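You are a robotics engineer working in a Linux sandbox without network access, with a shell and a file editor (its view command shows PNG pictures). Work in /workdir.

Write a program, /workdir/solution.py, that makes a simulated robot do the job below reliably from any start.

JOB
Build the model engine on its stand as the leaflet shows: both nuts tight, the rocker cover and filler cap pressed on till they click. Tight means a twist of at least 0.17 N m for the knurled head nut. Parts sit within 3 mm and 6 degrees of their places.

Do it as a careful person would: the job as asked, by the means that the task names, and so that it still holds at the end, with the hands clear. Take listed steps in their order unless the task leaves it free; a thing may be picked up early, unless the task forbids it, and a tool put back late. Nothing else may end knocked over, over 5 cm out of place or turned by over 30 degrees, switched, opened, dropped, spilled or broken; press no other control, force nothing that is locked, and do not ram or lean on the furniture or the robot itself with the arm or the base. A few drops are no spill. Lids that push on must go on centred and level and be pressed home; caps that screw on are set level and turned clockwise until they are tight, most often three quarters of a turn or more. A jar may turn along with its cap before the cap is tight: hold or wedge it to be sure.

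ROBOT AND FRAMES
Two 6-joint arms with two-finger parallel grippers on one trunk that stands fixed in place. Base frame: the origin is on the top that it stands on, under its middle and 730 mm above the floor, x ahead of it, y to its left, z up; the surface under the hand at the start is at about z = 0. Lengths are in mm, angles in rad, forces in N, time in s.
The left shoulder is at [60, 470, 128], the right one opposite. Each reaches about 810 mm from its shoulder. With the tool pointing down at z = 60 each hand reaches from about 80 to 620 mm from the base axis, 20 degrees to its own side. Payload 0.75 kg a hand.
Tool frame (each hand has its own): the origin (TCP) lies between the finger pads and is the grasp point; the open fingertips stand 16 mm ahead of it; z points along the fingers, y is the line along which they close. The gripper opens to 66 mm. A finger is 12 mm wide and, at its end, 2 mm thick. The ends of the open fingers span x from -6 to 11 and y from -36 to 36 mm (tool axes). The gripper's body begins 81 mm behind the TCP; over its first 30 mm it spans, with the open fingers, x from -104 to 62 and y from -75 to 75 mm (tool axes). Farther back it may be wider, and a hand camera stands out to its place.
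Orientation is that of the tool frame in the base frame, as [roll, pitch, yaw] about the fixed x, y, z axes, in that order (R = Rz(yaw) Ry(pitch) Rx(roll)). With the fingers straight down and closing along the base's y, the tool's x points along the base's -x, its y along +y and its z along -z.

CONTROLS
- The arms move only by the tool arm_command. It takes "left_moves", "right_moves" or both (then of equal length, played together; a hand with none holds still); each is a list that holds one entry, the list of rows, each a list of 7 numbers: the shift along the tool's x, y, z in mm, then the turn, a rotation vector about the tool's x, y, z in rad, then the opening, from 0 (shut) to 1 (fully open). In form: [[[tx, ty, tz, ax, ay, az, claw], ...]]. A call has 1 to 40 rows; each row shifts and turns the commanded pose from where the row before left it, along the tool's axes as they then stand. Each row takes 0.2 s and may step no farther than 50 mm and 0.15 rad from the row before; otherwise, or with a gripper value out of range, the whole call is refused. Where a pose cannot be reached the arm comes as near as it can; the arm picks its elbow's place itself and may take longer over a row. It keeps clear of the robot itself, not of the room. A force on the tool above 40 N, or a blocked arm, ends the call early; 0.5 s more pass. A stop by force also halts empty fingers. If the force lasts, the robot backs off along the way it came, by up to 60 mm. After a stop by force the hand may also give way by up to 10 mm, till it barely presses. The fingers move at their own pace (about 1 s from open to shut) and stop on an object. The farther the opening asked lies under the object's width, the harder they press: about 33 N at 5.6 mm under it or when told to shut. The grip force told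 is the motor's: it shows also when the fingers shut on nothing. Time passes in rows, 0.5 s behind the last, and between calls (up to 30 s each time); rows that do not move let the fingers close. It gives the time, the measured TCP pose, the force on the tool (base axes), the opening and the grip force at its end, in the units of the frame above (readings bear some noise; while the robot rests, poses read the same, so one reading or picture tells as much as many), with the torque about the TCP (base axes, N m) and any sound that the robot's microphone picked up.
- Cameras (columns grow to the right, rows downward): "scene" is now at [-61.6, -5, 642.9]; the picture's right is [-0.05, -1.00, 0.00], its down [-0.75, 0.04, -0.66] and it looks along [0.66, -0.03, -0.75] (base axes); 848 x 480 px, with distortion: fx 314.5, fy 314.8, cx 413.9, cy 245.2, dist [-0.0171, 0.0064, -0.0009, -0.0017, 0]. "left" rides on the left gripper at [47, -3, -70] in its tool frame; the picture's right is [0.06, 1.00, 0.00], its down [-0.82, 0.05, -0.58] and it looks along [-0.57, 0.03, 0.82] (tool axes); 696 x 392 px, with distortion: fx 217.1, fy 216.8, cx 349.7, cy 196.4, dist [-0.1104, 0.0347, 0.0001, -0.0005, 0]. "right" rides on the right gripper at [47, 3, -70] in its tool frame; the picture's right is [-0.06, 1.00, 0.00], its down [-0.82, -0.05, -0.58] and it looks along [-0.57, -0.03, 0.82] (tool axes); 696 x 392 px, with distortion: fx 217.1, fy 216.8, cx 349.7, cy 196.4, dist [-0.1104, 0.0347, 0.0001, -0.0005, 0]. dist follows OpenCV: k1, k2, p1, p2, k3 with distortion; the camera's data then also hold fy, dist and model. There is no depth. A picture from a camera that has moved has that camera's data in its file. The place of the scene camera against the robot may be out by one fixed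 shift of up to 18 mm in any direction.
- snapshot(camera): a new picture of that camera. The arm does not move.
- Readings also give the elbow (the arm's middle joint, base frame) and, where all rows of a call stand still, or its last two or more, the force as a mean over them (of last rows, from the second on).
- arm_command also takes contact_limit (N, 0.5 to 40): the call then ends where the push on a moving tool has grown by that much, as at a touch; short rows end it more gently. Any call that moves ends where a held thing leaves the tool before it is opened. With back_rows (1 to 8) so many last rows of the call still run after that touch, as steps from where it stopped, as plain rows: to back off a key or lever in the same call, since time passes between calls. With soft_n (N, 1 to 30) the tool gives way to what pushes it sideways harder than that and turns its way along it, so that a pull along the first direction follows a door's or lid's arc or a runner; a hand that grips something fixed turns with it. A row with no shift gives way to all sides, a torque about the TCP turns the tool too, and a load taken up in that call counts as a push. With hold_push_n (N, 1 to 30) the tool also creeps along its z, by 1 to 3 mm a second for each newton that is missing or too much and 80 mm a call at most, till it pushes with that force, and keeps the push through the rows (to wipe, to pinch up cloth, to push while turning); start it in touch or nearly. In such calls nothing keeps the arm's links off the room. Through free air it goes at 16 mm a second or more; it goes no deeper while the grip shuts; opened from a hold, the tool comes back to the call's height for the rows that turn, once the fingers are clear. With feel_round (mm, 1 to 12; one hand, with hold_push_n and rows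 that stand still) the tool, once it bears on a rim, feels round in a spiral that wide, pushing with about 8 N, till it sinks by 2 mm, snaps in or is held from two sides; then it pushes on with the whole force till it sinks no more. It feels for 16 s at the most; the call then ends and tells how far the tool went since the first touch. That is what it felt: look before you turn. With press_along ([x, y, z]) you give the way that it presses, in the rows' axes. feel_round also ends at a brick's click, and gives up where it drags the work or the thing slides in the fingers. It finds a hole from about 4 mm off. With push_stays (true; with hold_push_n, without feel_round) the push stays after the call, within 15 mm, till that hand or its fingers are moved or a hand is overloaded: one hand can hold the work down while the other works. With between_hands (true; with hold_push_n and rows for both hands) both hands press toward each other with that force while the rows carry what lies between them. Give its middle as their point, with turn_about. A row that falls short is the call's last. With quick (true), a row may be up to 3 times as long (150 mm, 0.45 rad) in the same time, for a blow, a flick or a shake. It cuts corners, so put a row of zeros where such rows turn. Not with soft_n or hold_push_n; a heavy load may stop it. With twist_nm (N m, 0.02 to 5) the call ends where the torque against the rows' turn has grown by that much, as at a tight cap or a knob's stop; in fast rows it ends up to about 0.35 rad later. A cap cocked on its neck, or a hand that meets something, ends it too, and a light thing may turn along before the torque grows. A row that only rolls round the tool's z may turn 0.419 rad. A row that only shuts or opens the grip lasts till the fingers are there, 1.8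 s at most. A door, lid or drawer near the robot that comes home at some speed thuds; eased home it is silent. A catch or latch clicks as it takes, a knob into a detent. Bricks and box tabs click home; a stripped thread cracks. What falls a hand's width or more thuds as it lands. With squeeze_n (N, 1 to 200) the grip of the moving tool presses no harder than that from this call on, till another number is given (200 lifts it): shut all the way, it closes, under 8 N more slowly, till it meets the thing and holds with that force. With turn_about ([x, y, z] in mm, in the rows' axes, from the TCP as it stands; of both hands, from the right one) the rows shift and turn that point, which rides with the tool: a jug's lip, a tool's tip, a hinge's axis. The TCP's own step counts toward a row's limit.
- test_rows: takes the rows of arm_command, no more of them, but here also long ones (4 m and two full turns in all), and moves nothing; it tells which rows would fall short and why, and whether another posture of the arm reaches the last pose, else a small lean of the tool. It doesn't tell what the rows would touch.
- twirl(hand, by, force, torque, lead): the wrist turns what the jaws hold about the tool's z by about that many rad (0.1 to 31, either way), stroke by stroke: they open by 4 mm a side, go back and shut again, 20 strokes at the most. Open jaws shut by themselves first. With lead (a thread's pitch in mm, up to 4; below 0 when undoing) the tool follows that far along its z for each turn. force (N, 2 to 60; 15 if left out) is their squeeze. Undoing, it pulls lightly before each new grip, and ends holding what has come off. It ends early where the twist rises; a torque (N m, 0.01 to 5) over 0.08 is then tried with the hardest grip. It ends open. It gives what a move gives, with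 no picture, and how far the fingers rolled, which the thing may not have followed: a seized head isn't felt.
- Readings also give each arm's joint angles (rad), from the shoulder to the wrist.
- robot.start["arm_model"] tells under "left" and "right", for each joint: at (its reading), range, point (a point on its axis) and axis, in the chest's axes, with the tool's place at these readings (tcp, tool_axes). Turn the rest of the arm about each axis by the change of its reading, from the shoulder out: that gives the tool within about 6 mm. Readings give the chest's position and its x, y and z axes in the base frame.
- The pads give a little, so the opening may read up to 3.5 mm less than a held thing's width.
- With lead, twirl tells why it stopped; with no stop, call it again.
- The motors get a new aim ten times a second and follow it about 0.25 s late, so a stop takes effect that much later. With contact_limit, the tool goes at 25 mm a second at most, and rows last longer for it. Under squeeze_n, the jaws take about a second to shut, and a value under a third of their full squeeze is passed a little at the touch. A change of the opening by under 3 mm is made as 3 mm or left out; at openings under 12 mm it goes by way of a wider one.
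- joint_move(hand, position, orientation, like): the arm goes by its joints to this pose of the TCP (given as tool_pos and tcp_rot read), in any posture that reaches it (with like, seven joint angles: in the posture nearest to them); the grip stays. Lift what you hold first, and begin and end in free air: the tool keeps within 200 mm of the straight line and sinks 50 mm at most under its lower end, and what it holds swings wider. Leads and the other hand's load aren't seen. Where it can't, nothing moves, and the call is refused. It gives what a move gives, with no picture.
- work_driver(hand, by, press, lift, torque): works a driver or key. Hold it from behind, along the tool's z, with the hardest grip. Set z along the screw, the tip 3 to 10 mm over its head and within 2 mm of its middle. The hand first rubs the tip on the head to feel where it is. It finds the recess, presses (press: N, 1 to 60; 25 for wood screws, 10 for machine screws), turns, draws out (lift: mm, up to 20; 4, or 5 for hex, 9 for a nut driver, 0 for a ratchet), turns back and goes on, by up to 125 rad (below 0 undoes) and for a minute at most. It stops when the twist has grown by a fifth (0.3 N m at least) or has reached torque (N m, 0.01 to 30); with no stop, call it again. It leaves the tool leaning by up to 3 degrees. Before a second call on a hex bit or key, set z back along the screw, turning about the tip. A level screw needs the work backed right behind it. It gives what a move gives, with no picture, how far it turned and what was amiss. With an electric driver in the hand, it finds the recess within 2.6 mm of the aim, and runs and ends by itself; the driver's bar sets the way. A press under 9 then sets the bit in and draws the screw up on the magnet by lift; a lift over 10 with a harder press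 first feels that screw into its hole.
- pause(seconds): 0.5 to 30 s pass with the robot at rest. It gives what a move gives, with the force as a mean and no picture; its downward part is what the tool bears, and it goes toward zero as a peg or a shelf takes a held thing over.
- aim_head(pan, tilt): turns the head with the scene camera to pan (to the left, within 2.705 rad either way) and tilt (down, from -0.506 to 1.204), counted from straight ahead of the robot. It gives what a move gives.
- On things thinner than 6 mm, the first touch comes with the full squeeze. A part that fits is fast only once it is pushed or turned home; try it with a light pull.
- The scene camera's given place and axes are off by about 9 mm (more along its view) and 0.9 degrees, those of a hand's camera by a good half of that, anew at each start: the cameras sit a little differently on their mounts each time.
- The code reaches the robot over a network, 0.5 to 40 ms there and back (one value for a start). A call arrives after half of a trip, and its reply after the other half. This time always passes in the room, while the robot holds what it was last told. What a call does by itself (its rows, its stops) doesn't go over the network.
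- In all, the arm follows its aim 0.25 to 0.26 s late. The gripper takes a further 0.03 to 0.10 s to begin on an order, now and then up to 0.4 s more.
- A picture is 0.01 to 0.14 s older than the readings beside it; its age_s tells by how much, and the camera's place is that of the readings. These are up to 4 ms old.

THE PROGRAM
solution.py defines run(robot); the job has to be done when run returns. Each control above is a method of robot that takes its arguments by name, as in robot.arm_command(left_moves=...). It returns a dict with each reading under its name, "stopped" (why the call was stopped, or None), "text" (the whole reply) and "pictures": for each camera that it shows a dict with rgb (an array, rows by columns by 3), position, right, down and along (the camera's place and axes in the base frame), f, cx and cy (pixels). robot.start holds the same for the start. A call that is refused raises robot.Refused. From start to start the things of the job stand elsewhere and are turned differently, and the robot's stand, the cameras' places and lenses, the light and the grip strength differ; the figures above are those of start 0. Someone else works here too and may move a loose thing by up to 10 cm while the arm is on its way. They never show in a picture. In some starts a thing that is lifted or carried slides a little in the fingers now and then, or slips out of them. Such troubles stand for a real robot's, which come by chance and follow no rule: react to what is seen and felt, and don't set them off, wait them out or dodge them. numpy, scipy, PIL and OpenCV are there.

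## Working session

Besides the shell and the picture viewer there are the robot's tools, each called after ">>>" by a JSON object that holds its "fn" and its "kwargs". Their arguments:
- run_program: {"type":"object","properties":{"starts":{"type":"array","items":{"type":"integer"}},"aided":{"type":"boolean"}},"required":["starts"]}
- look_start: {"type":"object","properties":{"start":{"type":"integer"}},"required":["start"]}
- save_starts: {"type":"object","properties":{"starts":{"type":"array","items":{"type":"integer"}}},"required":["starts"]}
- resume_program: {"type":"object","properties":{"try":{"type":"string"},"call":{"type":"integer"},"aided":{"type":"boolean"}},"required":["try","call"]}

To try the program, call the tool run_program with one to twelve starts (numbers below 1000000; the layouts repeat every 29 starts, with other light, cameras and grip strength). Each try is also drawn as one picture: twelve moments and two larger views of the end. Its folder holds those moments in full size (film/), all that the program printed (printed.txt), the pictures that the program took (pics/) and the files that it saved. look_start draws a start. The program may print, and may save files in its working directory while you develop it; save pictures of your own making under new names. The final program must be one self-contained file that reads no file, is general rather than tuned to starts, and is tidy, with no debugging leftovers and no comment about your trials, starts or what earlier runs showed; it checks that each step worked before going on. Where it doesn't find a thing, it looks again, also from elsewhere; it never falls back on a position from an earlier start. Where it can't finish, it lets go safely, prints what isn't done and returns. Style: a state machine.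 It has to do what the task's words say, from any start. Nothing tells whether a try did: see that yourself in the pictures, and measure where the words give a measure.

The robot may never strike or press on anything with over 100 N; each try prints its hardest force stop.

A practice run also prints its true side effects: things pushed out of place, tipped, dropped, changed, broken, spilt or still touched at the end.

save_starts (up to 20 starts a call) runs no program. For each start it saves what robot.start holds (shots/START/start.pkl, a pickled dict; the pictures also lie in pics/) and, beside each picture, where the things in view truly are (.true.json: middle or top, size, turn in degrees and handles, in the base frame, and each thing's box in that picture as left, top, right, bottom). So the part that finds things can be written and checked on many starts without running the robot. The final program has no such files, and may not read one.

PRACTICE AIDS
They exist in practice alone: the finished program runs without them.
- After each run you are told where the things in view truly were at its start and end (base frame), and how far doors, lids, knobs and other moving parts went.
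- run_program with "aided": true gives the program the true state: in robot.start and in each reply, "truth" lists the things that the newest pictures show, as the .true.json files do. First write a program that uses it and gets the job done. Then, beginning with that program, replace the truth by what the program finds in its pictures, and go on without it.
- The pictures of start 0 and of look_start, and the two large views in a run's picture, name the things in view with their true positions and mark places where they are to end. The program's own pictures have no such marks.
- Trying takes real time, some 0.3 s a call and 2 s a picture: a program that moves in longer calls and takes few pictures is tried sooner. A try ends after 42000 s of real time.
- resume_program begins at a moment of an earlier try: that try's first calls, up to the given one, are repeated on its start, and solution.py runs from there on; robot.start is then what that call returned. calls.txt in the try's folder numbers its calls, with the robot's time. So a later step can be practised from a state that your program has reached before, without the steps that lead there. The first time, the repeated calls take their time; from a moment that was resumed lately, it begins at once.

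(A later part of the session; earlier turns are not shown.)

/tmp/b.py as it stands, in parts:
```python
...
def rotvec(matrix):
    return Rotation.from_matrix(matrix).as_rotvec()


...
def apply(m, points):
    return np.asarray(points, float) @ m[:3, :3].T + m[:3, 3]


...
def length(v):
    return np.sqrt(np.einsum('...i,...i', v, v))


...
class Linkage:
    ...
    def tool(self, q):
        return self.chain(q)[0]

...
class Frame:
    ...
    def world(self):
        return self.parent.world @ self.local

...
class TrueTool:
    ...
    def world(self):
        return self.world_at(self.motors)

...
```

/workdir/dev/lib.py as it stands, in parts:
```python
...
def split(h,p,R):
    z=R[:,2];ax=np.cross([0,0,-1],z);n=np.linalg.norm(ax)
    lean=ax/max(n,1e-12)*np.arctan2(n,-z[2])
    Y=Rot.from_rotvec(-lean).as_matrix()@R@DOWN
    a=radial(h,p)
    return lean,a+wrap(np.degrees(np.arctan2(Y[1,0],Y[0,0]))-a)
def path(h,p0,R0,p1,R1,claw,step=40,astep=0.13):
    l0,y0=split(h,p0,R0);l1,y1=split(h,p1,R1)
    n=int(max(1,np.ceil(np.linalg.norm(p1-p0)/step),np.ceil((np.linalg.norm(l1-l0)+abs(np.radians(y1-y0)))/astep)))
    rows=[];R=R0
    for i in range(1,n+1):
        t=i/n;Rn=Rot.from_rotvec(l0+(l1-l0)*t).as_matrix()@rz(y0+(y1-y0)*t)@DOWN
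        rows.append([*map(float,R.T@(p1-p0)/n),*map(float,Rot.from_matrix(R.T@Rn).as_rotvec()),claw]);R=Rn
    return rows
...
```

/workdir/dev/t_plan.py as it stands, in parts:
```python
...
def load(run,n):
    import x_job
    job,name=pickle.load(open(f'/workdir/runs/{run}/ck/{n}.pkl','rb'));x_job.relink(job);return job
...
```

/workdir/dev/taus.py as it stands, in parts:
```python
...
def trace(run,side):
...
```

```bash
cd /workdir; export OMP_NUM_THREADS=1; cat > dev/t_drift.py <<'E'
from taus import *
run,side=sys.argv[1:3];R=Run(run);a=[a for a in load(os.path.basename(R.d),4).world.arms if a.side==side][0];L=a.linkage;T=trace(run,side);last=T[0][1]
for n,q,d,tau,F,lv in T:
    dq=q-last;last=q;name=R.by[n][1]
    if (abs(dq).max()>float(sys.argv[3]) or name=='joint_move') and F[2]<5:
        A=L.tool(q+d-Arm.DROOP_PER_LEVER*lv);P=L.tool(q);W=apply(P,-L.links[2]*Z)-L.shoulder
        print(n,name[0],P[:3,3].round(),'str',round(length(W)),'err',(A-P)[:3,3],(rotvec(A[:3,:3]@P[:3,:3].T)*1e3).round(),(d*1e3).round(), R.by[n][3]['text'].split('\n')[0][:60] if 'clock' not in R.by[n][3]['text'][:8] else '')
E
python3 dev/t_drift.py 040_start125 right 0.12 | cut -c1-170 | sed 's/\. / /g; s/\.\]/]/g; s/  */ /g'
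```

```text
2 j [ 301 -399 226] str 392 err [-2.4 -1.1 -1.3] [2 2 2] [ -3 -17 -0 2 -1 -5] 
17 a [ 460 -254 148] str 505 err [ 1 3.3 -2 ] [-1 7 -3] [ 4 -3 -25 2 7 6] 
19 a [ 459 -255 134] str 499 err [-2.5 -0.3 -6.5] [-9 13 9] [ 3 -9 0 -2 -2 -5] 
21 a [325 -99 189] str 444 err [-2.9 -1.8 1 ] [ 2 -2 7] [ 3 -27 0 2 -3 -5] 
23 a [336 -86 184] str 476 err [ 0.1 2.6 -2.4] [ 1 3 -1] [ 2 -7 -17 2 -3 3] 
26 a [327 -96 187] str 448 err [ 0.2 -2.9 1.8] [ 5 -3 -9] [ -3 -27 -2 -2 -5 7] 
28 a [ 302 -406 231] str 394 err [-1.8 -1.6 -2.6] [1 7 3] [ -6 -13 0 3 -3 -9] 
52 a [ 370 -423 96] str 359 err [-2.7 -1.7 -5.4] [ 1 16 5] [ -6 -2 -0 4 -3 -12] 
54 a [ 478 -413 97] str 457 err [ 2 -0.6 -3.8] [-2 7 -2] [ -2 -1 -19 -1 1 1] 
56 a [ 450 -425 99] str 430 err [-2.2 -2 1 ] [-1 -8 -7] [ -3 -28 5 -2 -9 5] 
58 a [ 375 -429 100] str 297 err [-2.5 0.6 -1.4] [ 1 -1 4] [ 3 -16 1 0 -7 -1] 
60 a [ 302 -404 230] str 393 err [0.2 0.4 3.2] [ 4 -8 -3] [ 0 -14 -18 1 3 3] 
238 a [383 -64 149] str 569 err [-0.1 1.8 -4 ] [-4 4 6] [ 2 -7 -18 0 1 -3] 
244 a [384 -62 139] str 563 err [ 0.7 0.3 10.9] [13 -8 -2] [ -1 -30 -29 2 13 -0] 
336 a [ 302 -405 234] str 396 err [-1.8 -1.8 -2.6] [-2 7 4] [ -5 -12 0 -0 -1 -8] 
358 a [ 266 -198 86] str 379 err [-2.9 -1.7 -4.9] [-16 10 6] [ 5 -3 -3 -1 3 -1] 
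369 a [366 -58 160] str 561 err [-3.2 -0.9 -4.1] [-9 8 7] [ 3 -21 5 2 -3 -3] 
379 a [364 -58 156] str 560 err [-0.1 0.3 7 ] [13 -8 4] [ 0 -31 -13 1 -1 -4] 
388 a [334 -39 147] str 555 err [0.1 0.7 9 ] [ 19 -12 3] [ 1 -36 -11 0 -5 -2] 
433 a [ 301 -404 231] str 393 err [-2 -2.5 -2 ] [-0 6 -9] [ -8 -14 -1 2 0 0] 
455 a [ 268 -197 87] str 382 err [-1.7 -1.7 -5.9] [-13 7 9] [ 3 -2 -1 -2 -5 -5] 
466 a [364 -81 150] str 541 err [-0 -2.7 -7.9] [-15 9 3] [ -3 -11 3 -2 -4 -5] 
477 a [364 -83 156] str 540 err [0.1 0.6 7.6] [ 19 -14 1] [ 0 -36 -7 0 -9 -0] 
478 a [ 395 -100 156] str 549 err [-0.1 -2.8 3 ] [ 3 -4 -4] [ -3 -32 1 -2 -4 2] 
486 a [395 -99 154] str 547 err [0.3 0.4 8.7] [ 15 -13 0] [ 0 -34 -14 0 -2 0] 
488 a [ 301 -404 231] str 393 err [-2.1 -2.1 -2.2] [ -3 6 -13] [ -5 -13 -0 -1 0 9] 
530 a [ 458 -257 95] str 484 err [ 0.9 2.7 -3.5] [-1 2 -0] [ 4 -5 -17 0 -3 5] 
541 a [363 -48 193] str 587 err [-0.3 1.3 -4.5] [ 1 4 -1] [ 0 -17 1 4 -12 3] 
546 a [311 -50 187] str 555 err [-2.3 -1.3 4.2] [ 9 -4 3] [ 2 -36 4 1 -7 -0] 
548 a [410 -56 185] str 603 err [ 2.3 -0.9 -4.3] [ 0 3 -5] [ -5 -24 12 2 -17 1] 
550 a [364 -50 187] str 581 err [-2.3 -1 5.6] [ 8 -13 -4] [ 5 -42 10 -6 -12 8] 
573 a [311 -49 186] str 551 err [-2.8 -1.8 4.6] [ 6 -6 1] [ 4 -37 4 -3 -5 3] 
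575 a [413 -52 185] str 602 err [ 1.9 -0.8 -4.7] [-1 6 -2] [ -5 -20 6 5 -12 -1] 
577 a [364 -50 186] str 577 err [-2.9 -1.3 6 ] [ 8 -12 -1] [ 5 -43 11 -6 -11 6] 
603 a [364 -51 176] str 563 err [ 0.5 0.1 -5.1] [-5 3 -0] [ -1 -13 -4 -0 -7 0] 
663 a [ 300 -405 230] str 392 err [-2.5 -2.7 -2.7] [-1 2 3] [ -7 -18 6 -1 -6 -9] 
762 a [ 492 -415 78] str 462 err [-5.1 -3.5 -7.8] [-2 15 1] [ -6 -14 14 0 -12 -7] 
773 a [368 -99 175] str 544 err [-2 -0.2 -2.9] [ 2 -0 6] [ 3 -25 10 1 -16 -3] 
833 a [ 364 -101 151] str 529 err [-3.4 -4.3 4.2] [ 7 -7 14] [ 1 -48 23 -1 -15 -12] 
839 a [ 364 -102 138] str 523 err [-2.2 -1.2 -0.2] [ 8 -7 -7] [ 2 -33 15 -1 -20 11] 
842 a [ 365 -100 155] str 531 err [-4.2 -2.5 4.4] [ 8 -8 16] [ 4 -46 19 -1 -15 -11] 
848 a [ 364 -102 135] str 524 err [-3 -2.8 -1.4] [-1 0 -8] [ 1 -31 15 -0 -12 10] 
851 a [ 365 -101 153] str 531 err [-4 -2.5 4.6] [11 -7 13] [ 3 -47 20 1 -16 -9] 
855 a [ 366 -101 138] str 524 err [-3.5 -2.9 0.7] [ 3 -3 -9] [ 2 -37 18 -0 -13 12] 
858 a [ 365 -101 155] str 530 err [-4.4 -1.4 5.5] [ 12 -10 22] [ 6 -47 17 -1 -15 -15] 
865 a [ 367 -103 137] str 524 err [-4.1 -0.3 2 ] [ 9 -6 -2] [ 6 -37 13 1 -15 9] 
868 a [ 366 -101 154] str 530 err [-4.7 -1 5.7] [ 12 -11 17] [ 7 -47 16 -1 -15 -9] 
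874 a [ 367 -103 137] str 524 err [-3.3 -0.7 1.7] [10 -9 -4] [ 5 -38 16 -1 -20 10] 
877 a [ 368 -102 154] str 530 err [-4.7 -1.5 5.8] [ 9 -10 14] [ 7 -45 14 -2 -11 -7] 
882 a [ 368 -103 137] str 524 err [-3.8 -0.3 0.6] [ 9 -6 -4] [ 5 -35 16 0 -19 11] 
885 a [ 368 -102 154] str 531 err [-4.9 -1.4 5.6] [ 12 -10 15] [ 6 -48 19 -0 -16 -8] 
893 a [ 370 -104 138] str 526 err [-4.4 1.3 0 ] [ 12 -10 -1] [ 9 -36 18 -0 -26 11] 
896 a [ 369 -101 157] str 532 err [-5 -1.8 3.4] [ 8 -8 18] [ 6 -45 22 -1 -17 -10] 
904 a [ 373 -105 139] str 527 err [-5.5 1.7 -0.4] [11 -8 3] [ 11 -36 20 1 -26 9] 
907 a [ 370 -100 155] str 534 err [-4.9 -2.3 4.7] [12 -9 14] [ 5 -50 25 -0 -19 -8] 
938 a [ 377 -103 139] str 530 err [-5.7 1 1.4] [13 -5 -0] [ 9 -39 19 4 -21 10] 
941 a [ 375 -100 156] str 536 err [-5.6 -2 6.1] [ 9 -9 20] [ 7 -50 20 -1 -13 -13] 
953 a [ 377 -102 138] str 530 err [-3.5 -4.7 -8.6] [-14 10 -4] [ -0 -22 26 -1 -14 5] 
954 a [ 377 -102 138] str 530 err [-3.6 -4.8 -8.6] [-15 11 -4] [ -0 -22 25 -1 -13 5] 
955 a [ 377 -102 138] str 530 err [-3.7 -4.7 -8.5] [-15 11 -5] [ 0 -22 24 -1 -12 6] 
956 a [ 377 -102 138] str 530 err [-3.8 -4.7 -8.5] [-14 11 -9] [ -0 -23 26 -0 -13 10] 
957 a [ 377 -102 138] str 530 err [-3.9 -4.7 -8.5] [-14 11 -9] [ 0 -22 25 -0 -13 10] 
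958 a [ 377 -102 138] str 531 err [-4.2 -4.7 -8.4] [-14 11 -6] [ 1 -24 28 -0 -15 8] 
959 a [ 377 -102 138] str 530 err [-4.2 -4.6 -8.2] [-14 11 -10] [ 1 -23 26 0 -13 12] 
960 a [ 377 -102 138] str 530 err [-4.3 -4.5 -8.2] [-13 11 -15] [ 1 -24 27 1 -14 17] 
961 a [ 377 -102 138] str 530 err [-3.7 -4.3 -8.1] [-13 7 -7] [ 1 -24 27 -2 -16 10] 
962 a [ 377 -102 138] str 531 err [-3.2 -4.2 -8.3] [-12 3 -13] [ 2 -25 29 -5 -20 16] 
963 a [ 377 -102 138] str 531 err [-3.4 -4.2 -8.4] [-11 6 -13] [ 1 -25 29 -2 -20 16] 
967 a [ 378 -101 189] str 552 err [-3.3 -1.7 -2 ] [ 1 -2 1] [ 4 -35 23 -1 -19 4] 
969 a [ 263 -330 80] str 290 err [-5.2 -5 -4.5] [-5 10 3] [ -5 -16 15 2 -7 -9] 
978 a [ 263 -332 63] str 281 err [-0.6 -1.7 2.4] [ 5 -11 2] [ -2 -27 -1 -2 -2 -3] 
980 a [376 -45 170] str 584 err [-4.5 -0.7 -3.8] [-3 5 11] [ 6 -37 33 2 -22 -3] 
1124 a [ 263 -328 56] str 273 err [-3.9 -6.6 -5.4] [-9 11 -2] [-11 -10 14 -1 -9 -8] 
1131 a [ 263 -332 77] str 284 err [-0.1 -1.9 2.4] [ 9 -13 1] [ -5 -28 -0 -1 -6 -6] 
1142 a [ 263 -332 63] str 281 err [ 0.7 -1.6 2.2] [ 8 -12 -0] [ -6 -25 -2 -1 -6 -5] 
1144 a [377 -46 169] str 582 err [-3.3 -0.5 -4.7] [-4 4 17] [ 4 -32 27 1 -21 -11] 
```

```bash
cd /workdir && wc -l src/*.py && cat src/g_arm.py
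```

```text
   107 src/a_geometry.py
   128 src/b_shape.py
   404 src/c_kit.py
    51 src/d_linkage.py
   166 src/e_belief.py
   189 src/f_picture.py
   210 src/g_arm.py
   158 src/h_world.py
   245 src/i_finding.py
   358 src/j_plan.py
   195 src/k_scout.py
   418 src/l_handling.py
   187 src/m_job.py
  2816 total
from f_picture import *
# ----------------------------------------------------------------------------
# One arm: moving it in spite of friction, and what it feels
# ----------------------------------------------------------------------------


def camera_pose(data):
    axes = Rotation.from_matrix(np.array([data['right'], data['down'], data['along']]).T).as_matrix()
    return pose(data['position'], axes)


class Stopped(Exception):
    """A move ended early, or did not get where it should."""


class Arm:
    STIFFNESS = np.array([70, 250, 215, 80, 75, 12]) * 1e3
    BAND, BAND_PER_LEVER = np.array([3, 4, 7, 3, 1.5, 4.5]) / 1e3, np.array([0, 6, 0, 0, 0, 0]) / 1e3
    DROOP_PER_LEVER = np.array([0, -11, -11, 0, 0, 0]) / 1e3
    LEAST_RUN = np.array([8, 0, 0, 12, 12, 16]) / 1e3
    WRIST_REACH, ELBOW_ASIDE, TOUCH = 601.0, 545.0, 6.0
    MAST, MAST_ASIDE = np.array([-60.0, 0.0]), 95.0
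    WIGGLE, WIGGLE_FORCE = 1.2, 1.2
    CREEP = 0.2  # how far the hand drifts outward in a step down

    def __init__(self, robot, side, belief):
        start = robot.start
        self.robot, self.side = robot, side
        self.linkage = Linkage(start['arm_model'][side], np.array(start['chest position']))
        self.tool = TrueTool(belief, self.linkage)
        self.heard = ''
        self.read(start)
        self.mount = inverse(self.reading) @ camera_pose(start['pictures'][side])
        self.camera = Frame(belief, self.tool, self.mount, spread((3, 3, 7), 0.35))
        self.aim, self.aim_known = self.motors, False
        self.bias = np.zeros(6)
        self.opening, self.calibrated = WIDEST, False

    def read(self, reply):
        self.reply = reply
        self.stands_at(pose(reply[self.side + '_tool_pos'],
                            Rotation.from_euler('xyz', reply[self.side + '_tcp_rot']).as_matrix()))
        self.width = reply[self.side + '_width']
        self.force, self.moment = (np.array(reply[self.side + name]) for name in ('_wrist_force', '_moment'))
        self.heard += str(reply.get('heard') or '')

    def stands_at(self, reading):
        self.reading, self.motors = reading, self.linkage.angles(reading)
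        self.tool.moved_to(self.motors)

    def strain(self, world):
        """How near a pose lies to the arm's limits: 0 when easy, over 1 when out of reach."""
        q = self.tool.motors_for(world)
        wrist = apply(world, -self.linkage.links[2] * Z)
        stretch = length(wrist - self.linkage.shoulder)
        to_mast = length(np.linspace(self.linkage.shoulder, wrist, 25)[:, :2] - self.MAST).min()
        elbow = self.linkage.shoulder[1] + self.linkage.links[0] * np.sin(q[1]) * np.sin(q[0])
        room = ((self.WRIST_REACH - stretch) / 25, (self.ELBOW_ASIDE + elbow) / 30, (to_mast - self.MAST_ASIDE) / 30,
                (2.75 - q[2]) / 0.3, (2.0 - abs(q[3])) / 0.5, (2.15 - q[4]) / 0.05, (q[4] - 0.2) / 0.3,
                (2.95 - abs(q[5])) / 0.4)
        return max(0.0, 1 - min(room))

    def may_go(self, world):
        """Asks the robot about a pose near the arm's foot or the camera's mast, as it keeps clear of them by itself."""
        points = apply(world, hand_points(WIDEST))
        to_foot, to_mast = self.linkage.shoulder * (1, 1, 0.1) - points, points * (-1, -1, 0)
        to_body = min(np.vstack([to_foot[length(to_foot).argmin()], to_mast[length(to_mast).argmin()]]), key=length)
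        if length(to_body) > 150 or length(to_foot).min() < 105:
            return length(to_body) > 150
        goal = self.tool.motors_for(pose(4 * unit(to_body)) @ world)
        way = [self.linkage.tool(q) for q in np.linspace(self.aim, goal, 10)]
        verdict = self.test(way)
        return 'the other arm' in verdict or not re.search(rf'short: row [\d, ]*{len(way) - 1} ', verdict)

    def has_room(self):
        """Whether the arm is free all round: where it is not, a move by its joints would take another posture."""
        way = [pose(14 * side) @ self.reading for side in (NIL, X, -X, Y, -Y, -Z)]
        return 'would meet' not in self.test(way) and self.motors[4] < 2.14

    def test(self, way):
        return self.robot.test_rows(**{self.side + '_moves': [self.rows_along(way)]})['text']

    def rows_along(self, way):
        return [twist_of(inverse(a) @ b).tolist() + [self.claw] for a, b in zip(way, way[1:])]

    def friction(self, q):
        """The middle and half the width of the band in which the aim may lead a joint without moving it."""
        levers = self.linkage.levers(q)
        return self.bias + self.DROOP_PER_LEVER * levers, self.BAND + self.BAND_PER_LEVER * np.abs(levers)

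    def take_aim(self, aim):
        """Sets the aim outright, after a control that has moved it by itself."""
        tool = self.linkage.tool(aim)
        try:
            self.read(self.robot.joint_move(hand=self.side, position=tool[:3, 3].tolist(),
                                            orientation=Rotation.from_matrix(tool[:3, :3]).as_euler('xyz').tolist()))
            self.aim, self.aim_known = aim, not self.reply['stopped']
        except self.robot.Refused:
            self.aim_known = False
        if not self.aim_known:
            self.aim = self.motors

    @property
    def claw(self):
        return float(np.clip(self.opening / WIDEST, 0, 1))

    def play(self, rows, **how):
        """Runs rows, and tells why they were stopped."""
        for first in range(0, len(rows), 40):
            self.read(self.robot.arm_command(**{self.side + '_moves': [rows[first:first + 40]]}, **how))
            if self.reply['stopped']:
                self.aim, self.aim_known = self.motors, False
                break
        return self.reply['stopped']

    def rows_to(self, aims):
        rows = []
        for aim in aims:
            a, b = self.linkage.tool(self.aim), self.linkage.tool(aim)
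            step = twist_of(inverse(a) @ b)
            count = int(max(length(step[:3]) / 48, length(step[3:]) / 0.145)) + 1
            rows += self.rows_along([blend(a, b, i / count) for i in range(count + 1)])
            self.aim = aim
        return rows

    def send(self, aims, still=0):
        if self.play(self.rows_to(aims + aims[-1:] * still)):
            raise Stopped(self.reply['stopped'])

    def aims_for(self, way):
        """Aims that lead each joint along a way of motor angles by as much as its friction takes."""
        if not self.aim_known and self.has_room():
            self.take_aim(self.motors + self.friction(self.motors)[0])
        lead, last, aims = 0, self.motors, []
        for q in way:
            middle, band = self.friction(q)
            lead, last = np.clip(lead + (q - last) / 0.0015, -1, 1), q
            aims.append(q + middle + lead * band)
        return aims

    def follow(self, way, still=0):
        """Moves through free air, and learns from where the joints come to rest."""
        before = way[-2] if len(way) > 1 else self.motors
        self.send(self.aims_for(way), still)
        if length(self.linkage.tool(way[-1])[:3, 3] - self.reading[:3, 3]) > 18:
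            self.aim, self.aim_known = self.motors, False
            raise Stopped('the arm fell short')
        if self.force[2] > self.TOUCH:
            return
        middle, band = self.friction(self.motors)
        lead = self.aim - self.motors - middle
        moved = np.abs(way[-1] - before) > 0.002
        self.bias += np.where(moved, 0.6 * (lead - band * np.sign(way[-1] - before)), lead - np.clip(lead, -band, band))
        self.bias = np.clip(self.bias, -0.025, 0.025)

    def straight_way(self, goal, stride):
        here = self.tool.world
        step = twist_of(inverse(here) @ goal)
        count = int(max(length(step[:3]) / stride, length(step[3:]) / 0.1) * 1.5) + 1
        return [self.tool.motors_for(blend(here, goal, s))
                for s in np.sin(np.linspace(0, np.pi / 2, count + 1)[1:]) ** 2]

    def go(self, goal, stride=25.0, still=0):
        self.follow(self.straight_way(goal, stride), still)

    def come_down(self, goal):
        """Comes to a pose afresh from above, each joint from the same side, as friction allows no small step."""
        q = self.tool.motors_for(goal)
        away = self.tool.motors_for(pose(11 * Z) @ goal) - q
        away += np.where(away < -0.004, -1, 1) * np.maximum(self.LEAST_RUN - np.abs(away), 0)
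        self.follow([q + share * away for share in (1, 1, 1, 0.65, 0.3, 0)])

    def settle(self, goal):
        """Comes down to a pose, and tells by how much it has missed it."""
        self.come_down(goal)
        if (self.tool.world - goal)[2, 3] > 1.7:
            self.push(goal)
        return (self.tool.world - goal)[:3, 3]

    def lead_for(self, force, point):
        """By how much the aim has to lead the joints for a force at a point of the tool."""
        force = self.tool.world[:3, :3].T @ force
        return self.linkage.jacobian(self.motors).T @ np.r_[force, cross(point, force)] / self.STIFFNESS

    def push(self, goal, force=NIL, point=NIL):
        """Goes towards a pose as far as it can, with a force to spare."""
        self.send([aim + self.lead_for(force, point) for aim in self.aims_for(self.straight_way(goal, 6))], 1)

    def wiggle(self, shift, point):
        """Pushes on by a short shift, and on the way presses a point of the tool lightly to each side in turn."""
        sides = np.vstack([ring(8)[np.arange(8) * 3 % 8], NIL])
        way = [self.tool.motors_for(pose(self.WIGGLE * side + share * shift) @ self.tool.world)
               for side, share in zip(sides, np.linspace(0.4, 1, len(sides)))]
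        aims = [aim + self.lead_for(self.WIGGLE_FORCE * side, point) for aim, side in zip(self.aims_for(way), sides)]
        self.send(list(np.repeat(aims, 2, axis=0)))

    def jaws(self, opening, squeeze=200):
        """Lets the arm go slack, and then moves the fingers."""
        rows = self.rows_to(self.aims_for([self.motors]))
        self.opening = opening
        if self.play(rows + [[0.0] * 6 + [self.claw]], squeeze_n=squeeze):
            raise Stopped(self.reply['stopped'])

    def roll(self, angle, pace=0.41, **how):
        """Turns the hand about its own axis to an angle of the last joint, and tells why it was stopped."""
        self.aims_for([])
        by = float(angle - self.aim[5])
        count = int(abs(by) / pace) + 1
        self.aim = np.r_[self.aim[:5], angle]
        return self.play([[0.0] * 5 + [by / count, self.claw]] * count, **how)
```

```bash
cd /workdir && cat src/l_handling.py
```

```text
from k_scout import *
# ----------------------------------------------------------------------------
# Handling one part
# ----------------------------------------------------------------------------

SLID = spread(3, 6)
HARDEST = 33.0  # N: more than any push fit takes
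TIGHT, TIGHT_ENOUGH = 0.25, 0.21  # N m: the 0.17 that are asked for, with margins for the reading


class Setback(Exception):
    """A step did not work out."""


class Handling:
    OFFSETS = lattice(*[np.arange(-4, 4.1, 0.25)] * 2, [0])

    def __init__(self, world, move, seat):
        self.world, self.move, self.arm, self.part, self.kind = world, move, move.arm, move.part, move.part.kind
        self.host, self.spot = world.named(self.kind.host or 'stand'), pose(seat)
        self.pinch, self.idle_twists = np.eye(4), [0.07]

    @property
    def seat(self):
        return self.host.world @ self.spot

    def jolted(self, by=0.7):
        """The stand is light, and any touch may have moved it."""
        self.world.stand.loosen(spread((by, by, 0.05), (0.05, 0.05, 0.4)))

    def rise(self, by):
        here = self.arm.tool.world
        self.arm.go(lifted(self.arm, here, here[2, 3] + by), 12, 1)

    def grip_pose(self):
        tool = self.kind.most_like(self.part.world, self.move.start) @ self.move.grasp.tool
        tips = apply(tool, np.vstack([hand_points(self.kind.width), hand_points(opening_for(self.kind))]))
        return pose(max((self.world.floor_at(tips) + 1.5 - tips[:, 2]).max(), 0) * Z) @ tool

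    def reach(self):
        """Brings the open hand over the part, and tells whether it still lies there."""
        arm, part = self.arm, self.part
        park(self.world, arm)
        arm.opening, planned = opening_for(self.kind), self.grip_pose()
        clear = max(self.kind.height - self.kind.lowest, 18)
        fly(self.world, arm, lifted(arm, pose((clear + 35) * Z) @ planned))
        leeway = ROLLED if self.kind.ways == ROUND else SHIFTED
        seen = self.world.look(arm, (part, leeway)).shows(part)
        if length((self.grip_pose() - planned)[:3, 3]) > 15:
            return False
        arm.go(lifted(arm, pose((clear + (8 if seen else 20)) * Z) @ self.grip_pose()), still=1)
        part.found = self.world.look(arm, (part, leeway)).shows(part)
        return part.found and length((self.grip_pose() - planned)[:3, 3]) < 15

    def take(self):
        arm, part, kind = self.arm, self.part, self.kind
        arm.go(pose(8 * Z) @ self.grip_pose(), 10, 1)
        self.world.look(arm, (part, ROLLED / 2))
        goal = self.grip_pose()
        arm.go(goal, 4)
        miss = (arm.tool.world - goal)[:3, 3]
        for _ in range(4):
            if length(miss[:2]) > 1.8 or abs(miss[2]) > 2:
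                miss = arm.settle(goal)
        ideal = inverse(goal) @ part.world
        arm.jaws(0, kind.squeeze)
        if not -4.5 < arm.width - kind.width < 2.5:
            arm.jaws(opening_for(kind))
            self.rise(40)
            part.found = False
            raise Setback(f'the fingers did not close on the {kind.name}')
        part.hand_to(arm.tool)
        self.pinch, arm.heard = inverse(part.local) @ pose(12 * Z), ''
        part.loosen(spread((0.7, 1.5, 0.5), (1, 1, 1.5)), self.pinch)
        part.oversize.loosen(0.5)
        part.pin(arm.tool, ideal, spread((50, 0.2, 50), (1, 90, 0.4)), self.pinch)
        self.world.look(arm, (part, spread(2, 4)))
        if kind is not STAND:
            self.rise(35)
            self.watch()

    def watch(self, *others):
        """Sees whether the part is still in the hand, and how it sits there."""
        if self.arm.width < self.kind.width - 7:
            raise Setback(f'the {self.kind.name} slipped out of the fingers')
        self.part.loosen(spread((0.2, 0.03, 0.2), (0.1, 0.5, 0.05)), self.pinch)
        return self.world.look(self.arm, (self.part, SLID), *others)

    def sink(self, point, height, target, most=0, stride=12):
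        """Takes a point of the tool down till a height has fallen to a target, and pushes harder where held back."""
        arm, down, force = self.arm, -self.seat[:3, 2], 0
        creep = arm.CREEP * unit((arm.tool.world[:3, 3] - arm.linkage.shoulder) * (1, 1, 0))
        while height() > target and force <= max(most, 2.5) and arm.force[2] < HARDEST and not self.clicked:
            if force and self.skidded:
                break
            before = height()
            step = np.clip(before - target + 2, 3, min(stride, 6) if force else stride)
            arm.push(pose(step * down - creep) @ arm.tool.world, force * down, point)
            print(f'      sink {step:.1f} F{force} -> {height():.1f}', self.miss()[0], arm.force)  # DEBUG
            if before - height() < 0.35 * step:
                force += 2.5 if force < 5 else 5
            elif force < 5:
                force = 0
        return height()

    def lower(self, target, most=0, stride=12):
        return self.sink(self.part.local[:3, 3], self.height, target, most, stride)

    @property
    def clicked(self):
        return self.kind.clicks and 'snap' in self.arm.heard

    @property
    def skidded(self):
        """Whether a small part is sliding off the rim of its seat, where a harder push would tip it in the fingers."""
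        return (self.part.held and self.move.mounts and not self.kind.spans_studs
                and self.height() > self.kind.depth - 2.5 and length(self.miss()[0]) > 2.4)

    def release(self, parent, opening):
        self.part.hand_to(parent)
        self.arm.jaws(opening)

    def set_down(self):
        arm, part, move = self.arm, self.part, self.move
        goal = self.kind.most_like(move.goal, move.goal @ move.grasp.tool @ part.local)
        fly(self.world, arm, lifted(arm, pose(22 * Z) @ goal @ inverse(part.local)))
        self.watch()
        arm.go(pose(5 * Z) @ goal @ inverse(part.local), 6)
        self.sink(NIL, lambda: part.world[2, 3] - goal[2, 3], -1, stride=4)
        self.release(GROUND, opening_for(self.kind))
        lying, axis = tilt_of(goal) > 45 * DEG, part.world[:3, 2]
        settled = pose(NIL, rot(swing(axis, unit(axis * (1, 1, 0)) if lying else Z))) @ part.world
        settled[:3, 3] = *part.world[:2, 3], goal[2, 3] if lying else min(goal[2, 3], BOARD_TOP)
        part.put(GROUND, settled, spread(0.4, 0.3))
        part.loosen(NUDGED, part.level)
        self.rise(45)
        part.found = self.world.look(arm, (part, 2 * ROLLED)).shows(part)

    def turn_back(self):
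        """Changes the move, so that the part goes back to where it was taken from."""
        self.move = replace(self.move, goal=self.move.start, mounts=False)

    def drag(self):
        """Slides the stand along the board, as it is too heavy to lift."""
        arm, stand, force = self.arm, self.part, 3
        for _ in range(10):
            goal = self.move.goal @ inverse(stand.local)
            way = (goal - arm.tool.world)[:3, 3] * (1, 1, 0)
            if length(way) < 6 or force > 15:
                break
            arm.push(blend(arm.tool.world, goal, min(20 / length(way), 1)), force * unit(way), TIP * Z)
            print(f'      drag F{force}', way, (goal - arm.tool.world)[:3, 3], arm.force)  # DEBUG
            force += 3 * (length((goal - arm.tool.world)[:2, 3]) > length(way) - 4)
        self.release(GROUND, WIDEST)
        stand.loosen(spread((4, 4, 1), (0.7, 0.7, 2)))
        self.rise(60)
        stand.found = self.world.look(arm, (stand, SHIFTED)).shows(stand)

    def height(self):
        return (inverse(self.seat) @ self.part.world)[2, 3]

    def over_seat(self, height):
        """The tool's pose that holds the part at a height over its seat."""
        planned = self.move.goal @ self.move.grasp.tool @ self.part.local
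        return self.kind.most_like(self.seat, planned) @ pose(height * Z) @ inverse(self.part.local)

    def miss(self):
        """How far the part's underside is off to the side of its seat, and by how much it is turned."""
        ideal = self.kind.most_like(self.seat, self.part.world) @ pose(self.height() * Z)
        return (self.part.world - ideal)[:3, 3], rotvec(self.part.world[:3, :3] @ ideal[:3, :3].T)[2]

    def watch_seat(self):
        return self.watch((self.world.stand, NUDGED), (self.host, None))

    def sees_seat(self):
        return any(map(self.watch_seat().shows, (self.world.stand, self.host)))

    def carry(self):
        """Brings the part over its seat, and finds that with the hand's camera."""
        arm, world, depth = self.arm, self.world, self.kind.depth
        fly(world, arm, lifted(arm, self.over_seat(depth + 30)))
        if not self.sees_seat():
            if not any(world.look(eye, (world.stand, SHIFTED)).shows(world.stand) for eye in (None, arm)):
                raise Setback('the stand is not where it was')
            fly(world, arm, lifted(arm, self.over_seat(depth + 30)))
            self.watch_seat()
        if self.kind.spans_studs:
            for side in (-55, 55):
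                arm.go(lifted(arm, pose(side * self.seat[:3, 1]) @ self.over_seat(depth + 22)), still=1)
                self.watch_seat()
            arm.go(lifted(arm, self.over_seat(depth + 22)))
        arm.go(self.over_seat(depth + 12), 10, 1)
        self.watch_seat()
        if self.kind.spans_studs:
            world.look(None, (self.part, None))

    def align(self, offset):
        """Holds the part just over its seat, so far off to the side."""
        for attempt in range(6):
            self.arm.come_down(pose(offset) @ self.over_seat(self.kind.depth + 5))
            self.watch_seat()
            aside, twist = self.miss()
            print('   align', offset, aside, round(twist / DEG, 1), round(self.height() - self.kind.depth, 1))  # DEBUG
            if length(aside - offset) + 0.7 * self.kind.size * abs(twist) < 0.8 + 0.15 * attempt:
                break

    def learn_from_rim(self):
        """A part that has met the rim of its seat shows at what height it truly is."""
        self.watch_seat()
        print('   rim', round(self.height() - self.kind.depth, 1), self.miss()[0], end='')  # DEBUG
        if -2 < self.height() - self.kind.depth < 5:
            self.part.oversize.loosen()
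            relative = pose((self.kind.depth - self.height()) * Z) @ inverse(self.host.world) @ self.part.world
            self.part.pin(self.host, relative, spread((50, 50, 0.5), 90))
        print(' ->', round(self.height() - self.kind.depth, 1), self.miss()[0], round(100 * self.part.oversize.share, 1))  # DEBUG

    def thread(self, force):
        """Works the part down over the tips of the studs, and tells whether it is past their shoulders."""
        kind, past = self.kind, self.kind.depth - STUD_TIP - 5
        self.lower(kind.depth - 4.5, force, 5)
        self.watch_seat()
        for _ in range(9):
            print('   thread', round(self.height() - past - 5, 1), round(self.askew(), 1), self.miss()[0])  # DEBUG
            if not (kind.rest + 3 if kind.rest else past) < self.upper_end() < kind.depth - 3:
                break
            if self.askew() > 2.5:
                self.level()
            self.arm.wiggle(-4.5 * self.seat[:3, 2] - np.clip(self.miss()[0], -1.2, 1.2), self.part.local[:3, 3])
            self.watch_seat()
        return self.upper_end() < past

    def slide_in(self, force):
        """Lets the part down onto its seat and presses it home, and tells whether it went all the way."""
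        kind, play = self.kind, 12 if self.kind.spans_studs else max(4.5, self.kind.height / 13)
        if kind.spans_studs:
            started = self.thread(force)
        else:
            started = self.lower(kind.depth - 4, force) <= kind.depth - (2.5 if kind.clicks else 4) or self.clicked
        if kind.name == 'gasket' or not started:
            return started
        if kind.rest:
            self.lower(kind.rest + 1.5, kind.force + 5)
        elif length(self.miss()[0]) < play + 0.5 and (kind.clicks or 1.5 < self.lower(-3, 5) < 12):
            self.lower(-3, 40 if kind.clicks else 15 if kind.spans_studs else 25, 5)
        self.jolted(max(length(self.miss()[0]) / 2, 0.7))
        self.watch_seat()
        print('   end', round(self.height(), 1), self.miss()[0], round(self.askew(), 1))  # DEBUG
        if kind.clicks:
            return self.clicked
        return self.height() < kind.rest + 4 and length(self.miss()[0]) < play and self.askew() < 6

    def askew(self):
        """By how much the part's one end is higher than its middle."""
        return self.kind.size * abs((inverse(self.seat) @ self.part.world)[2, 0])

    def upper_end(self):
        return self.height() + self.askew()

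    def level(self):
        """A part that is held back at one end tips in the fingers, and would jam on the studs."""
        self.arm.push(pose(self.miss()[0] / 2) @ self.over_seat(self.upper_end() + 1))

    def back_out(self):
        if self.kind.spans_studs:
            self.level()
        self.rise(self.kind.depth + 10 - self.height())

    def get_clear(self):
        if self.move.mounts and length(self.miss()[0]) < 12 and self.height() < self.kind.depth + 5:
            self.back_out()
        self.rise(15)

    def leave_on_seat(self):
        kind, gasket = self.kind, self.world.named('gasket')
        self.release(self.host, kind.width + 8)
        self.part.seat_at(self.spot, spread((0.4, 0.4, 0.2 + kind.rest / 3), 0.4))
        if kind.name == 'head':
            gasket.seat_at(pose(gasket.kind.seats[0]), spread(0.4, 0.4))

    def insert(self):
        """Tries the likeliest place for the seat that it has not yet tried, till the part goes in."""
        chance = (1 + (length(self.OFFSETS) / 1.2) ** 2) ** -2
        for attempt in range(4 if self.kind.clicks else 7 if self.kind.ways == ROUND else 10):
            self.align(self.OFFSETS[chance.argmax()])
            chance *= 1 - 0.85 * np.exp(-(length(self.OFFSETS - self.miss()[0]) / 1.1) ** 2)
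            if self.slide_in(min(5 * (attempt + (not self.kind.clicks)), self.kind.force)):
                return self.leave_on_seat()
            self.jolted()
            self.learn_from_rim()
            self.back_out()
            if not self.sees_seat():
                self.carry()
        raise Setback(f'the {self.kind.name} would not go onto its seat')

    def in_place(self):
        """A gasket may still hang on the studs, as the head takes it down."""
        off = twist_of(inverse(self.spot) @ self.kind.most_like(self.part.local, self.spot))
        print('   seated', self.part.found, off * (1, 1, 1, 57, 57, 57))  # DEBUG
        if self.kind.name == 'gasket':
            return length(off[:2]) < 3 and off[2] < self.kind.depth - 8
        return length(off[:3]) < 4 and length(off[3:]) < 7 * DEG

    def look_at_seat(self):
        """Looks for the part on its seat, from other sides too where it is not seen in place."""
        world, part = self.world, self.part
        focus, eyes, seen = ((world.stand, NUDGED), (part, spread((2, 2, 4), 4))), [], False
        self.rise(45)
        self.jolted()
        view = world.look(self.arm, *focus)
        while view:
            print('   share', round(view.fits[part].share, 2))  # DEBUG
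            seen |= view.shows(part)
            eyes.append(view.camera.world[:3, 3])
            if (seen and self.in_place()) or len(eyes) == 3:
                break
            view = visit(world, apply(part.world, part.kind.height * Z), *focus, lowest=60, unlike=eyes, subject=part)
        return seen

    def write_off(self):
        """Gives up a part that has left the fingers as lost, unless it has come down on its seat."""
        part, kind = self.part, self.kind
        over_seat = self.move.mounts and length(self.miss()[0]) < 5
        if over_seat:
            part.hand_to(self.host)
            part.seat_at(self.spot, spread((0.7, 0.7, 1 + kind.rest / 2), 1))
        part.found = over_seat and self.look_at_seat()
        part.mounted = part.found and not kind.clicks
        if not part.mounted:
            part.hand_to(GROUND)

    def push_piston(self):
        """Pushes the piston down its bore with one fingertip, and tells whether it is down."""
        world, kind, bore = self.world, self.kind, self.spot[0, 3]
        self.rise(45)
        arm, axes, tip = piston_push(world, self.host.world @ pose((bore, 0, self.host.kind.height)))
        if not arm:
            raise Setback('no finger can reach into the bore')
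        self.arm, arm.opening, self.spot = arm, WIDEST, pose((bore, 0, BORES[bore]))

        def over(height):
            return pose(apply(self.host.world, (bore, 0, self.host.kind.height + height)) - axes @ tip, axes)

        park(world, arm)
        fly(world, arm, lifted(arm, over(kind.rest + 30)))
        world.look(arm, (world.stand, NUDGED), (self.host, None))
        for _ in range(4):
            arm.come_down(goal := over(kind.rest + 3))
            if length((arm.tool.world - goal)[:2, 3]) < 1.3:
                break
        self.jolted()
        self.part.seat_at(self.spot, spread((0.4, 0.4, 1.5), 0.4))
        return self.sink(tip, lambda: apply(inverse(self.seat) @ arm.tool.world, tip)[2] - kind.height, 1.2, 20) < 3

    def round_nut(self, higher=0):
        heading = bearing((inverse(self.seat) @ self.arm.tool.world)[:3, 1]) - np.pi / 2
        return pose(higher * Z) @ over_nut(self.seat, heading)

    def face_nut(self):
        """Brings the hand that reaches it best upright over the nut."""
        self.rise(25)
        self.arm = min(self.world.arms, key=lambda arm: turning_strain(arm, self.seat) - 0.3 * (arm is self.arm))
        self.arm.opening = opening_for(self.kind)
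        park(self.world, self.arm)
        fly(self.world, self.arm, lifted(self.arm, pose(25 * Z) @ over_nut(self.seat, outward(self.arm, self.seat))))

    def clear_roll(self, first):
        """The first angle of the last joint at which the open fingers pass beside the valve gear."""
        closing = bearing((inverse(self.seat) @ self.arm.tool.world)[:3, 1]) + self.arm.motors[5]
        return next(roll for roll in first + np.arange(0, np.pi, 0.05) if abs(np.sin(closing - roll)) > 0.75)

    def take_nut(self, first, squeeze):
        """Turns the open hand back well above the valve gear, lowers it round the nut and closes it."""
        arm = self.arm
        for higher in (14, 18, 22):
            arm.go(self.round_nut(higher), 6)
            if free := (arm.tool.world - self.round_nut())[2, 3] > 8:
                break
        arm.opening = opening_for(self.kind)
        if not free or arm.roll(self.clear_roll(first)):
            raise Setback('the hand did not come free of the nut')
        self.jolted()
        self.part.loosen(spread((0, 0, 0.6), 0))
        self.world.look(arm, (self.world.stand, NUDGED), (self.part, None))
        for attempt in range(8):
            miss = arm.settle(self.round_nut())
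            print('      nut miss', miss, self.part.local[:3, 3], arm.force[2])  # DEBUG
            if length(miss[:2]) < 1.3 + 0.2 * attempt and -3.5 < miss[2] < 1.7 + 0.12 * attempt:
                break
        else:
            raise Setback('the fingers did not get round the nut')
        arm.jaws(0, squeeze)
        if arm.width < self.kind.width - 6:
            raise Setback('the fingers did not close on the nut')

    def stroke(self, slowly):
        """Runs the nut down by most of a turn in a light grip, and tells whether it met resistance."""
        self.take_nut(-2.8, 8)
        stopped = self.arm.roll(2.8, 0.17 if slowly else 0.41, twist_nm=0.07)
        print('   stroke', round(self.arm.motors[5], 2), self.arm.moment[2], self.arm.width, (inverse(self.seat) @ self.arm.tool.world)[:3, 3])  # DEBUG
        if not stopped:
            self.idle_twists.append(self.arm.moment[2])
        self.arm.jaws(self.kind.width + 8)
        return bool(stopped) or self.idle_twists[-1] > np.median(self.idle_twists) + 0.08

    def tighten(self):
        """Turns the nut in small steps in the hardest grip, and tells whether it got tight."""
        self.take_nut(-2.4, 200)
        arm, twists, last = self.arm, [0.0], self.arm.aim[5] + 2.5
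        arm.push(arm.tool.world, -8 * self.seat[:3, 2], TIP * Z)
        while arm.aim[5] < last and np.mean(twists[-2:]) < TIGHT and arm.width > self.kind.width - 6:
            if arm.roll(arm.aim[5] + np.clip(TIGHT - twists[-1], 0.04, 0.2 if twists[1:] else 0.1)):
                break
            twists.append(float(arm.moment[2] - np.median(self.idle_twists)))
            if twists[-1] > TIGHT / 2:
                last = min(last, arm.aim[5] + 0.9)
        print('   tighten', np.round(twists, 2).tolist())  # DEBUG
        arm.jaws(self.kind.width + 8)
        return np.mean(sorted(twists)[-2:]) >= TIGHT_ENOUGH
```

```bash
cd /workdir && cat src/m_job.py
```

```text
from l_handling import *
# ----------------------------------------------------------------------------
# The job, as a state machine: each state does one thing and names the next
# ----------------------------------------------------------------------------


class Job:
    MOST_SETBACKS, MOST_MOVES, MOST_PLACES, MOST_STROKES = 5, 10, 45, 16

    def __init__(self, robot):
        self.robot, self.world = robot, World(robot)
        self.scout = Scout(self.world)
        self.steps = [(kind, seat) for kind in KINDS for seat in kind.seats]
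        self.handling, self.trouble = None, ''
        self.setbacks = self.moves = self.drags = self.strokes = 0

    def run(self, state):
        while state:
            try:
                state = state()
            except (Setback, Stopped, self.robot.Refused) as trouble:
                print('Setback:', trouble)
                self.trouble, self.setbacks = str(trouble), self.setbacks + 1
                if state == self.finish:
                    break
                state = self.recover if self.setbacks <= self.MOST_SETBACKS else self.finish
        if self.steps:
            print(f'Given up ({self.trouble}). Not done:', ', '.join(kind.name for kind, _ in self.steps))
        else:
            print('The engine is built.')

    def give_up(self, trouble):
        self.trouble = trouble
        return self.finish

    def survey(self):
        for arm in self.world.arms:
            arm.take_aim(arm.linkage.angles(PARKED[arm.side]))
        for pan in (0.0, 0.25, -0.25):
            self.scout.survey(pan)
            if self.world.stand.found and self.world.named('radiator').found:
                break
        return self.calibrate if self.world.stand.found else self.give_up('the stand was not found')

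    def calibrate(self):
        for arm in self.world.arms:
            if not arm.calibrated:
                park(self.world, arm)
                if self.scout.calibrate(arm) < 4:
                    raise Setback(f'the {arm.side} camera did not see the parts')
                arm.calibrated = True
        return self.search

    def search(self):
        if self.scout.missing(large=True):
            park(self.world)
            self.scout.survey(0.15 * (self.setbacks % 3 - 1))
        if not self.world.stand.found:
            raise Setback('the stand was not found')
        self.scout.search(self.MOST_PLACES)
        if not self.loose_parts():
            raise Setback(f'no {self.steps[0][0].name} was found')
        return self.choose

    def loose_parts(self):
        return [part for part in self.world.present() if part.kind is self.steps[0][0] and not part.mounted]

    def choose(self):
        if not self.steps:
            return self.finish
        world, (kind, seat), self.handling = self.world, self.steps[0], None
        if not self.loose_parts() or not world.stand.found:
            return self.search
        self.moves += 1
        if self.moves > self.MOST_MOVES:
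            return self.give_up(f'the {kind.name} could not be brought to its place')
        move = StandPlanner(world).next_move(0.8 + 0.1 * self.drags) if kind is KINDS[0] else Move()
        if not move.arm:
            place = world.named(kind.host).world @ pose(seat)
            for part in sorted(self.loose_parts(), key=lambda part: (round(tilt_of(part.world)), part.middle[0])):
                move = Planner(world, part, place).next_move()
                if move.arm:
                    break
            else:
                for part in self.loose_parts():
                    part.found = False
                raise Setback(f'the {kind.name} is out of reach')
        self.handling, self.strokes = Handling(world, move, seat), 0
        return self.pick

    def pick(self):
        handling = self.handling
        if not handling.reach():
            return self.choose if handling.part.found else self.search
        handling.take()
        if handling.kind is STAND:
            return self.drag
        return self.insert if handling.move.mounts else self.set_down

    def drag(self):
        self.drags += 1
        self.handling.drag()
        return self.choose

    def set_down(self):
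        self.handling.set_down()
        return self.choose if self.handling.part.found else self.search

    def insert(self):
        self.handling.carry()
        self.handling.insert()
        return self.fasten()

    def fasten(self):
        return {'piston': self.push, 'nut': self.screw}.get(self.handling.kind.name, self.check)

    def push(self):
        if not self.handling.push_piston():
            raise Setback('the piston stuck in its bore')
        return self.check

    def screw(self):
        self.strokes += 1
        if self.strokes == 1:
            self.handling.face_nut()
        if self.strokes > self.MOST_STROKES:
            return self.give_up('the nut did not get tight')
        return self.tighten if self.handling.stroke(slowly=self.strokes > 5) or self.strokes > 9 else self.screw

    def tighten(self):
        return self.check if self.handling.tighten() else self.screw

    def check(self):
        """Sees that the part sits in its place; one that went home but does not show is sought on the table."""
        handling, part = self.handling, self.handling.part
        if not handling.look_at_seat():
            part.found = False
            self.scout.search(5)
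            if not part.mounted:
                raise Setback(f'the {part.name} fell off its seat')
            print(f'The {part.name} was felt to go home and is not on the table, but does not show on its seat.')
        elif not handling.in_place():
            part.hand_to(GROUND)
            part.mounted = False
            raise Setback(f'the {part.name} is not home')
        part.found = True
        self.steps.pop(0)
        self.handling, self.setbacks, self.moves = None, 0, 0
        return self.choose

    def recover(self):
        """Frees the hands after a setback, and takes the job up again where it stands."""
        if not all(arm.calibrated for arm in self.world.arms):
            return self.calibrate if self.world.stand.found else self.survey
        handling = self.handling
        if handling is None:
            return self.search
        arm, part = handling.arm, handling.part
        arm.read(self.robot.pause(seconds=1.0))
        if part.held and part.kind is not STAND and arm.width > part.kind.width - 7:
            handling.get_clear()
            if part.kind.ways == ROUND or (self.setbacks % 2 == 0 and not part.kind.has_holder):
                handling.turn_back()
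            return self.insert if handling.move.mounts else self.set_down
        arm.jaws(max(arm.opening, part.kind.width + 8))
        if part.held:
            handling.write_off()
        if part.mounted:
            return self.fasten()
        handling.rise(30)
        return self.choose if part.found else self.search

    def finish(self):
        """Puts down what is still in a hand, and takes the hands clear."""
        handling = self.handling
        if handling and handling.part.held and handling.kind is STAND:
            handling.release(GROUND, WIDEST)
        elif handling and handling.part.held:
            handling.turn_back()
            handling.set_down()
        if self.world.board.found:
            park(self.world)


def run(robot):
    job = Job(robot)
    job.run(job.survey)
```

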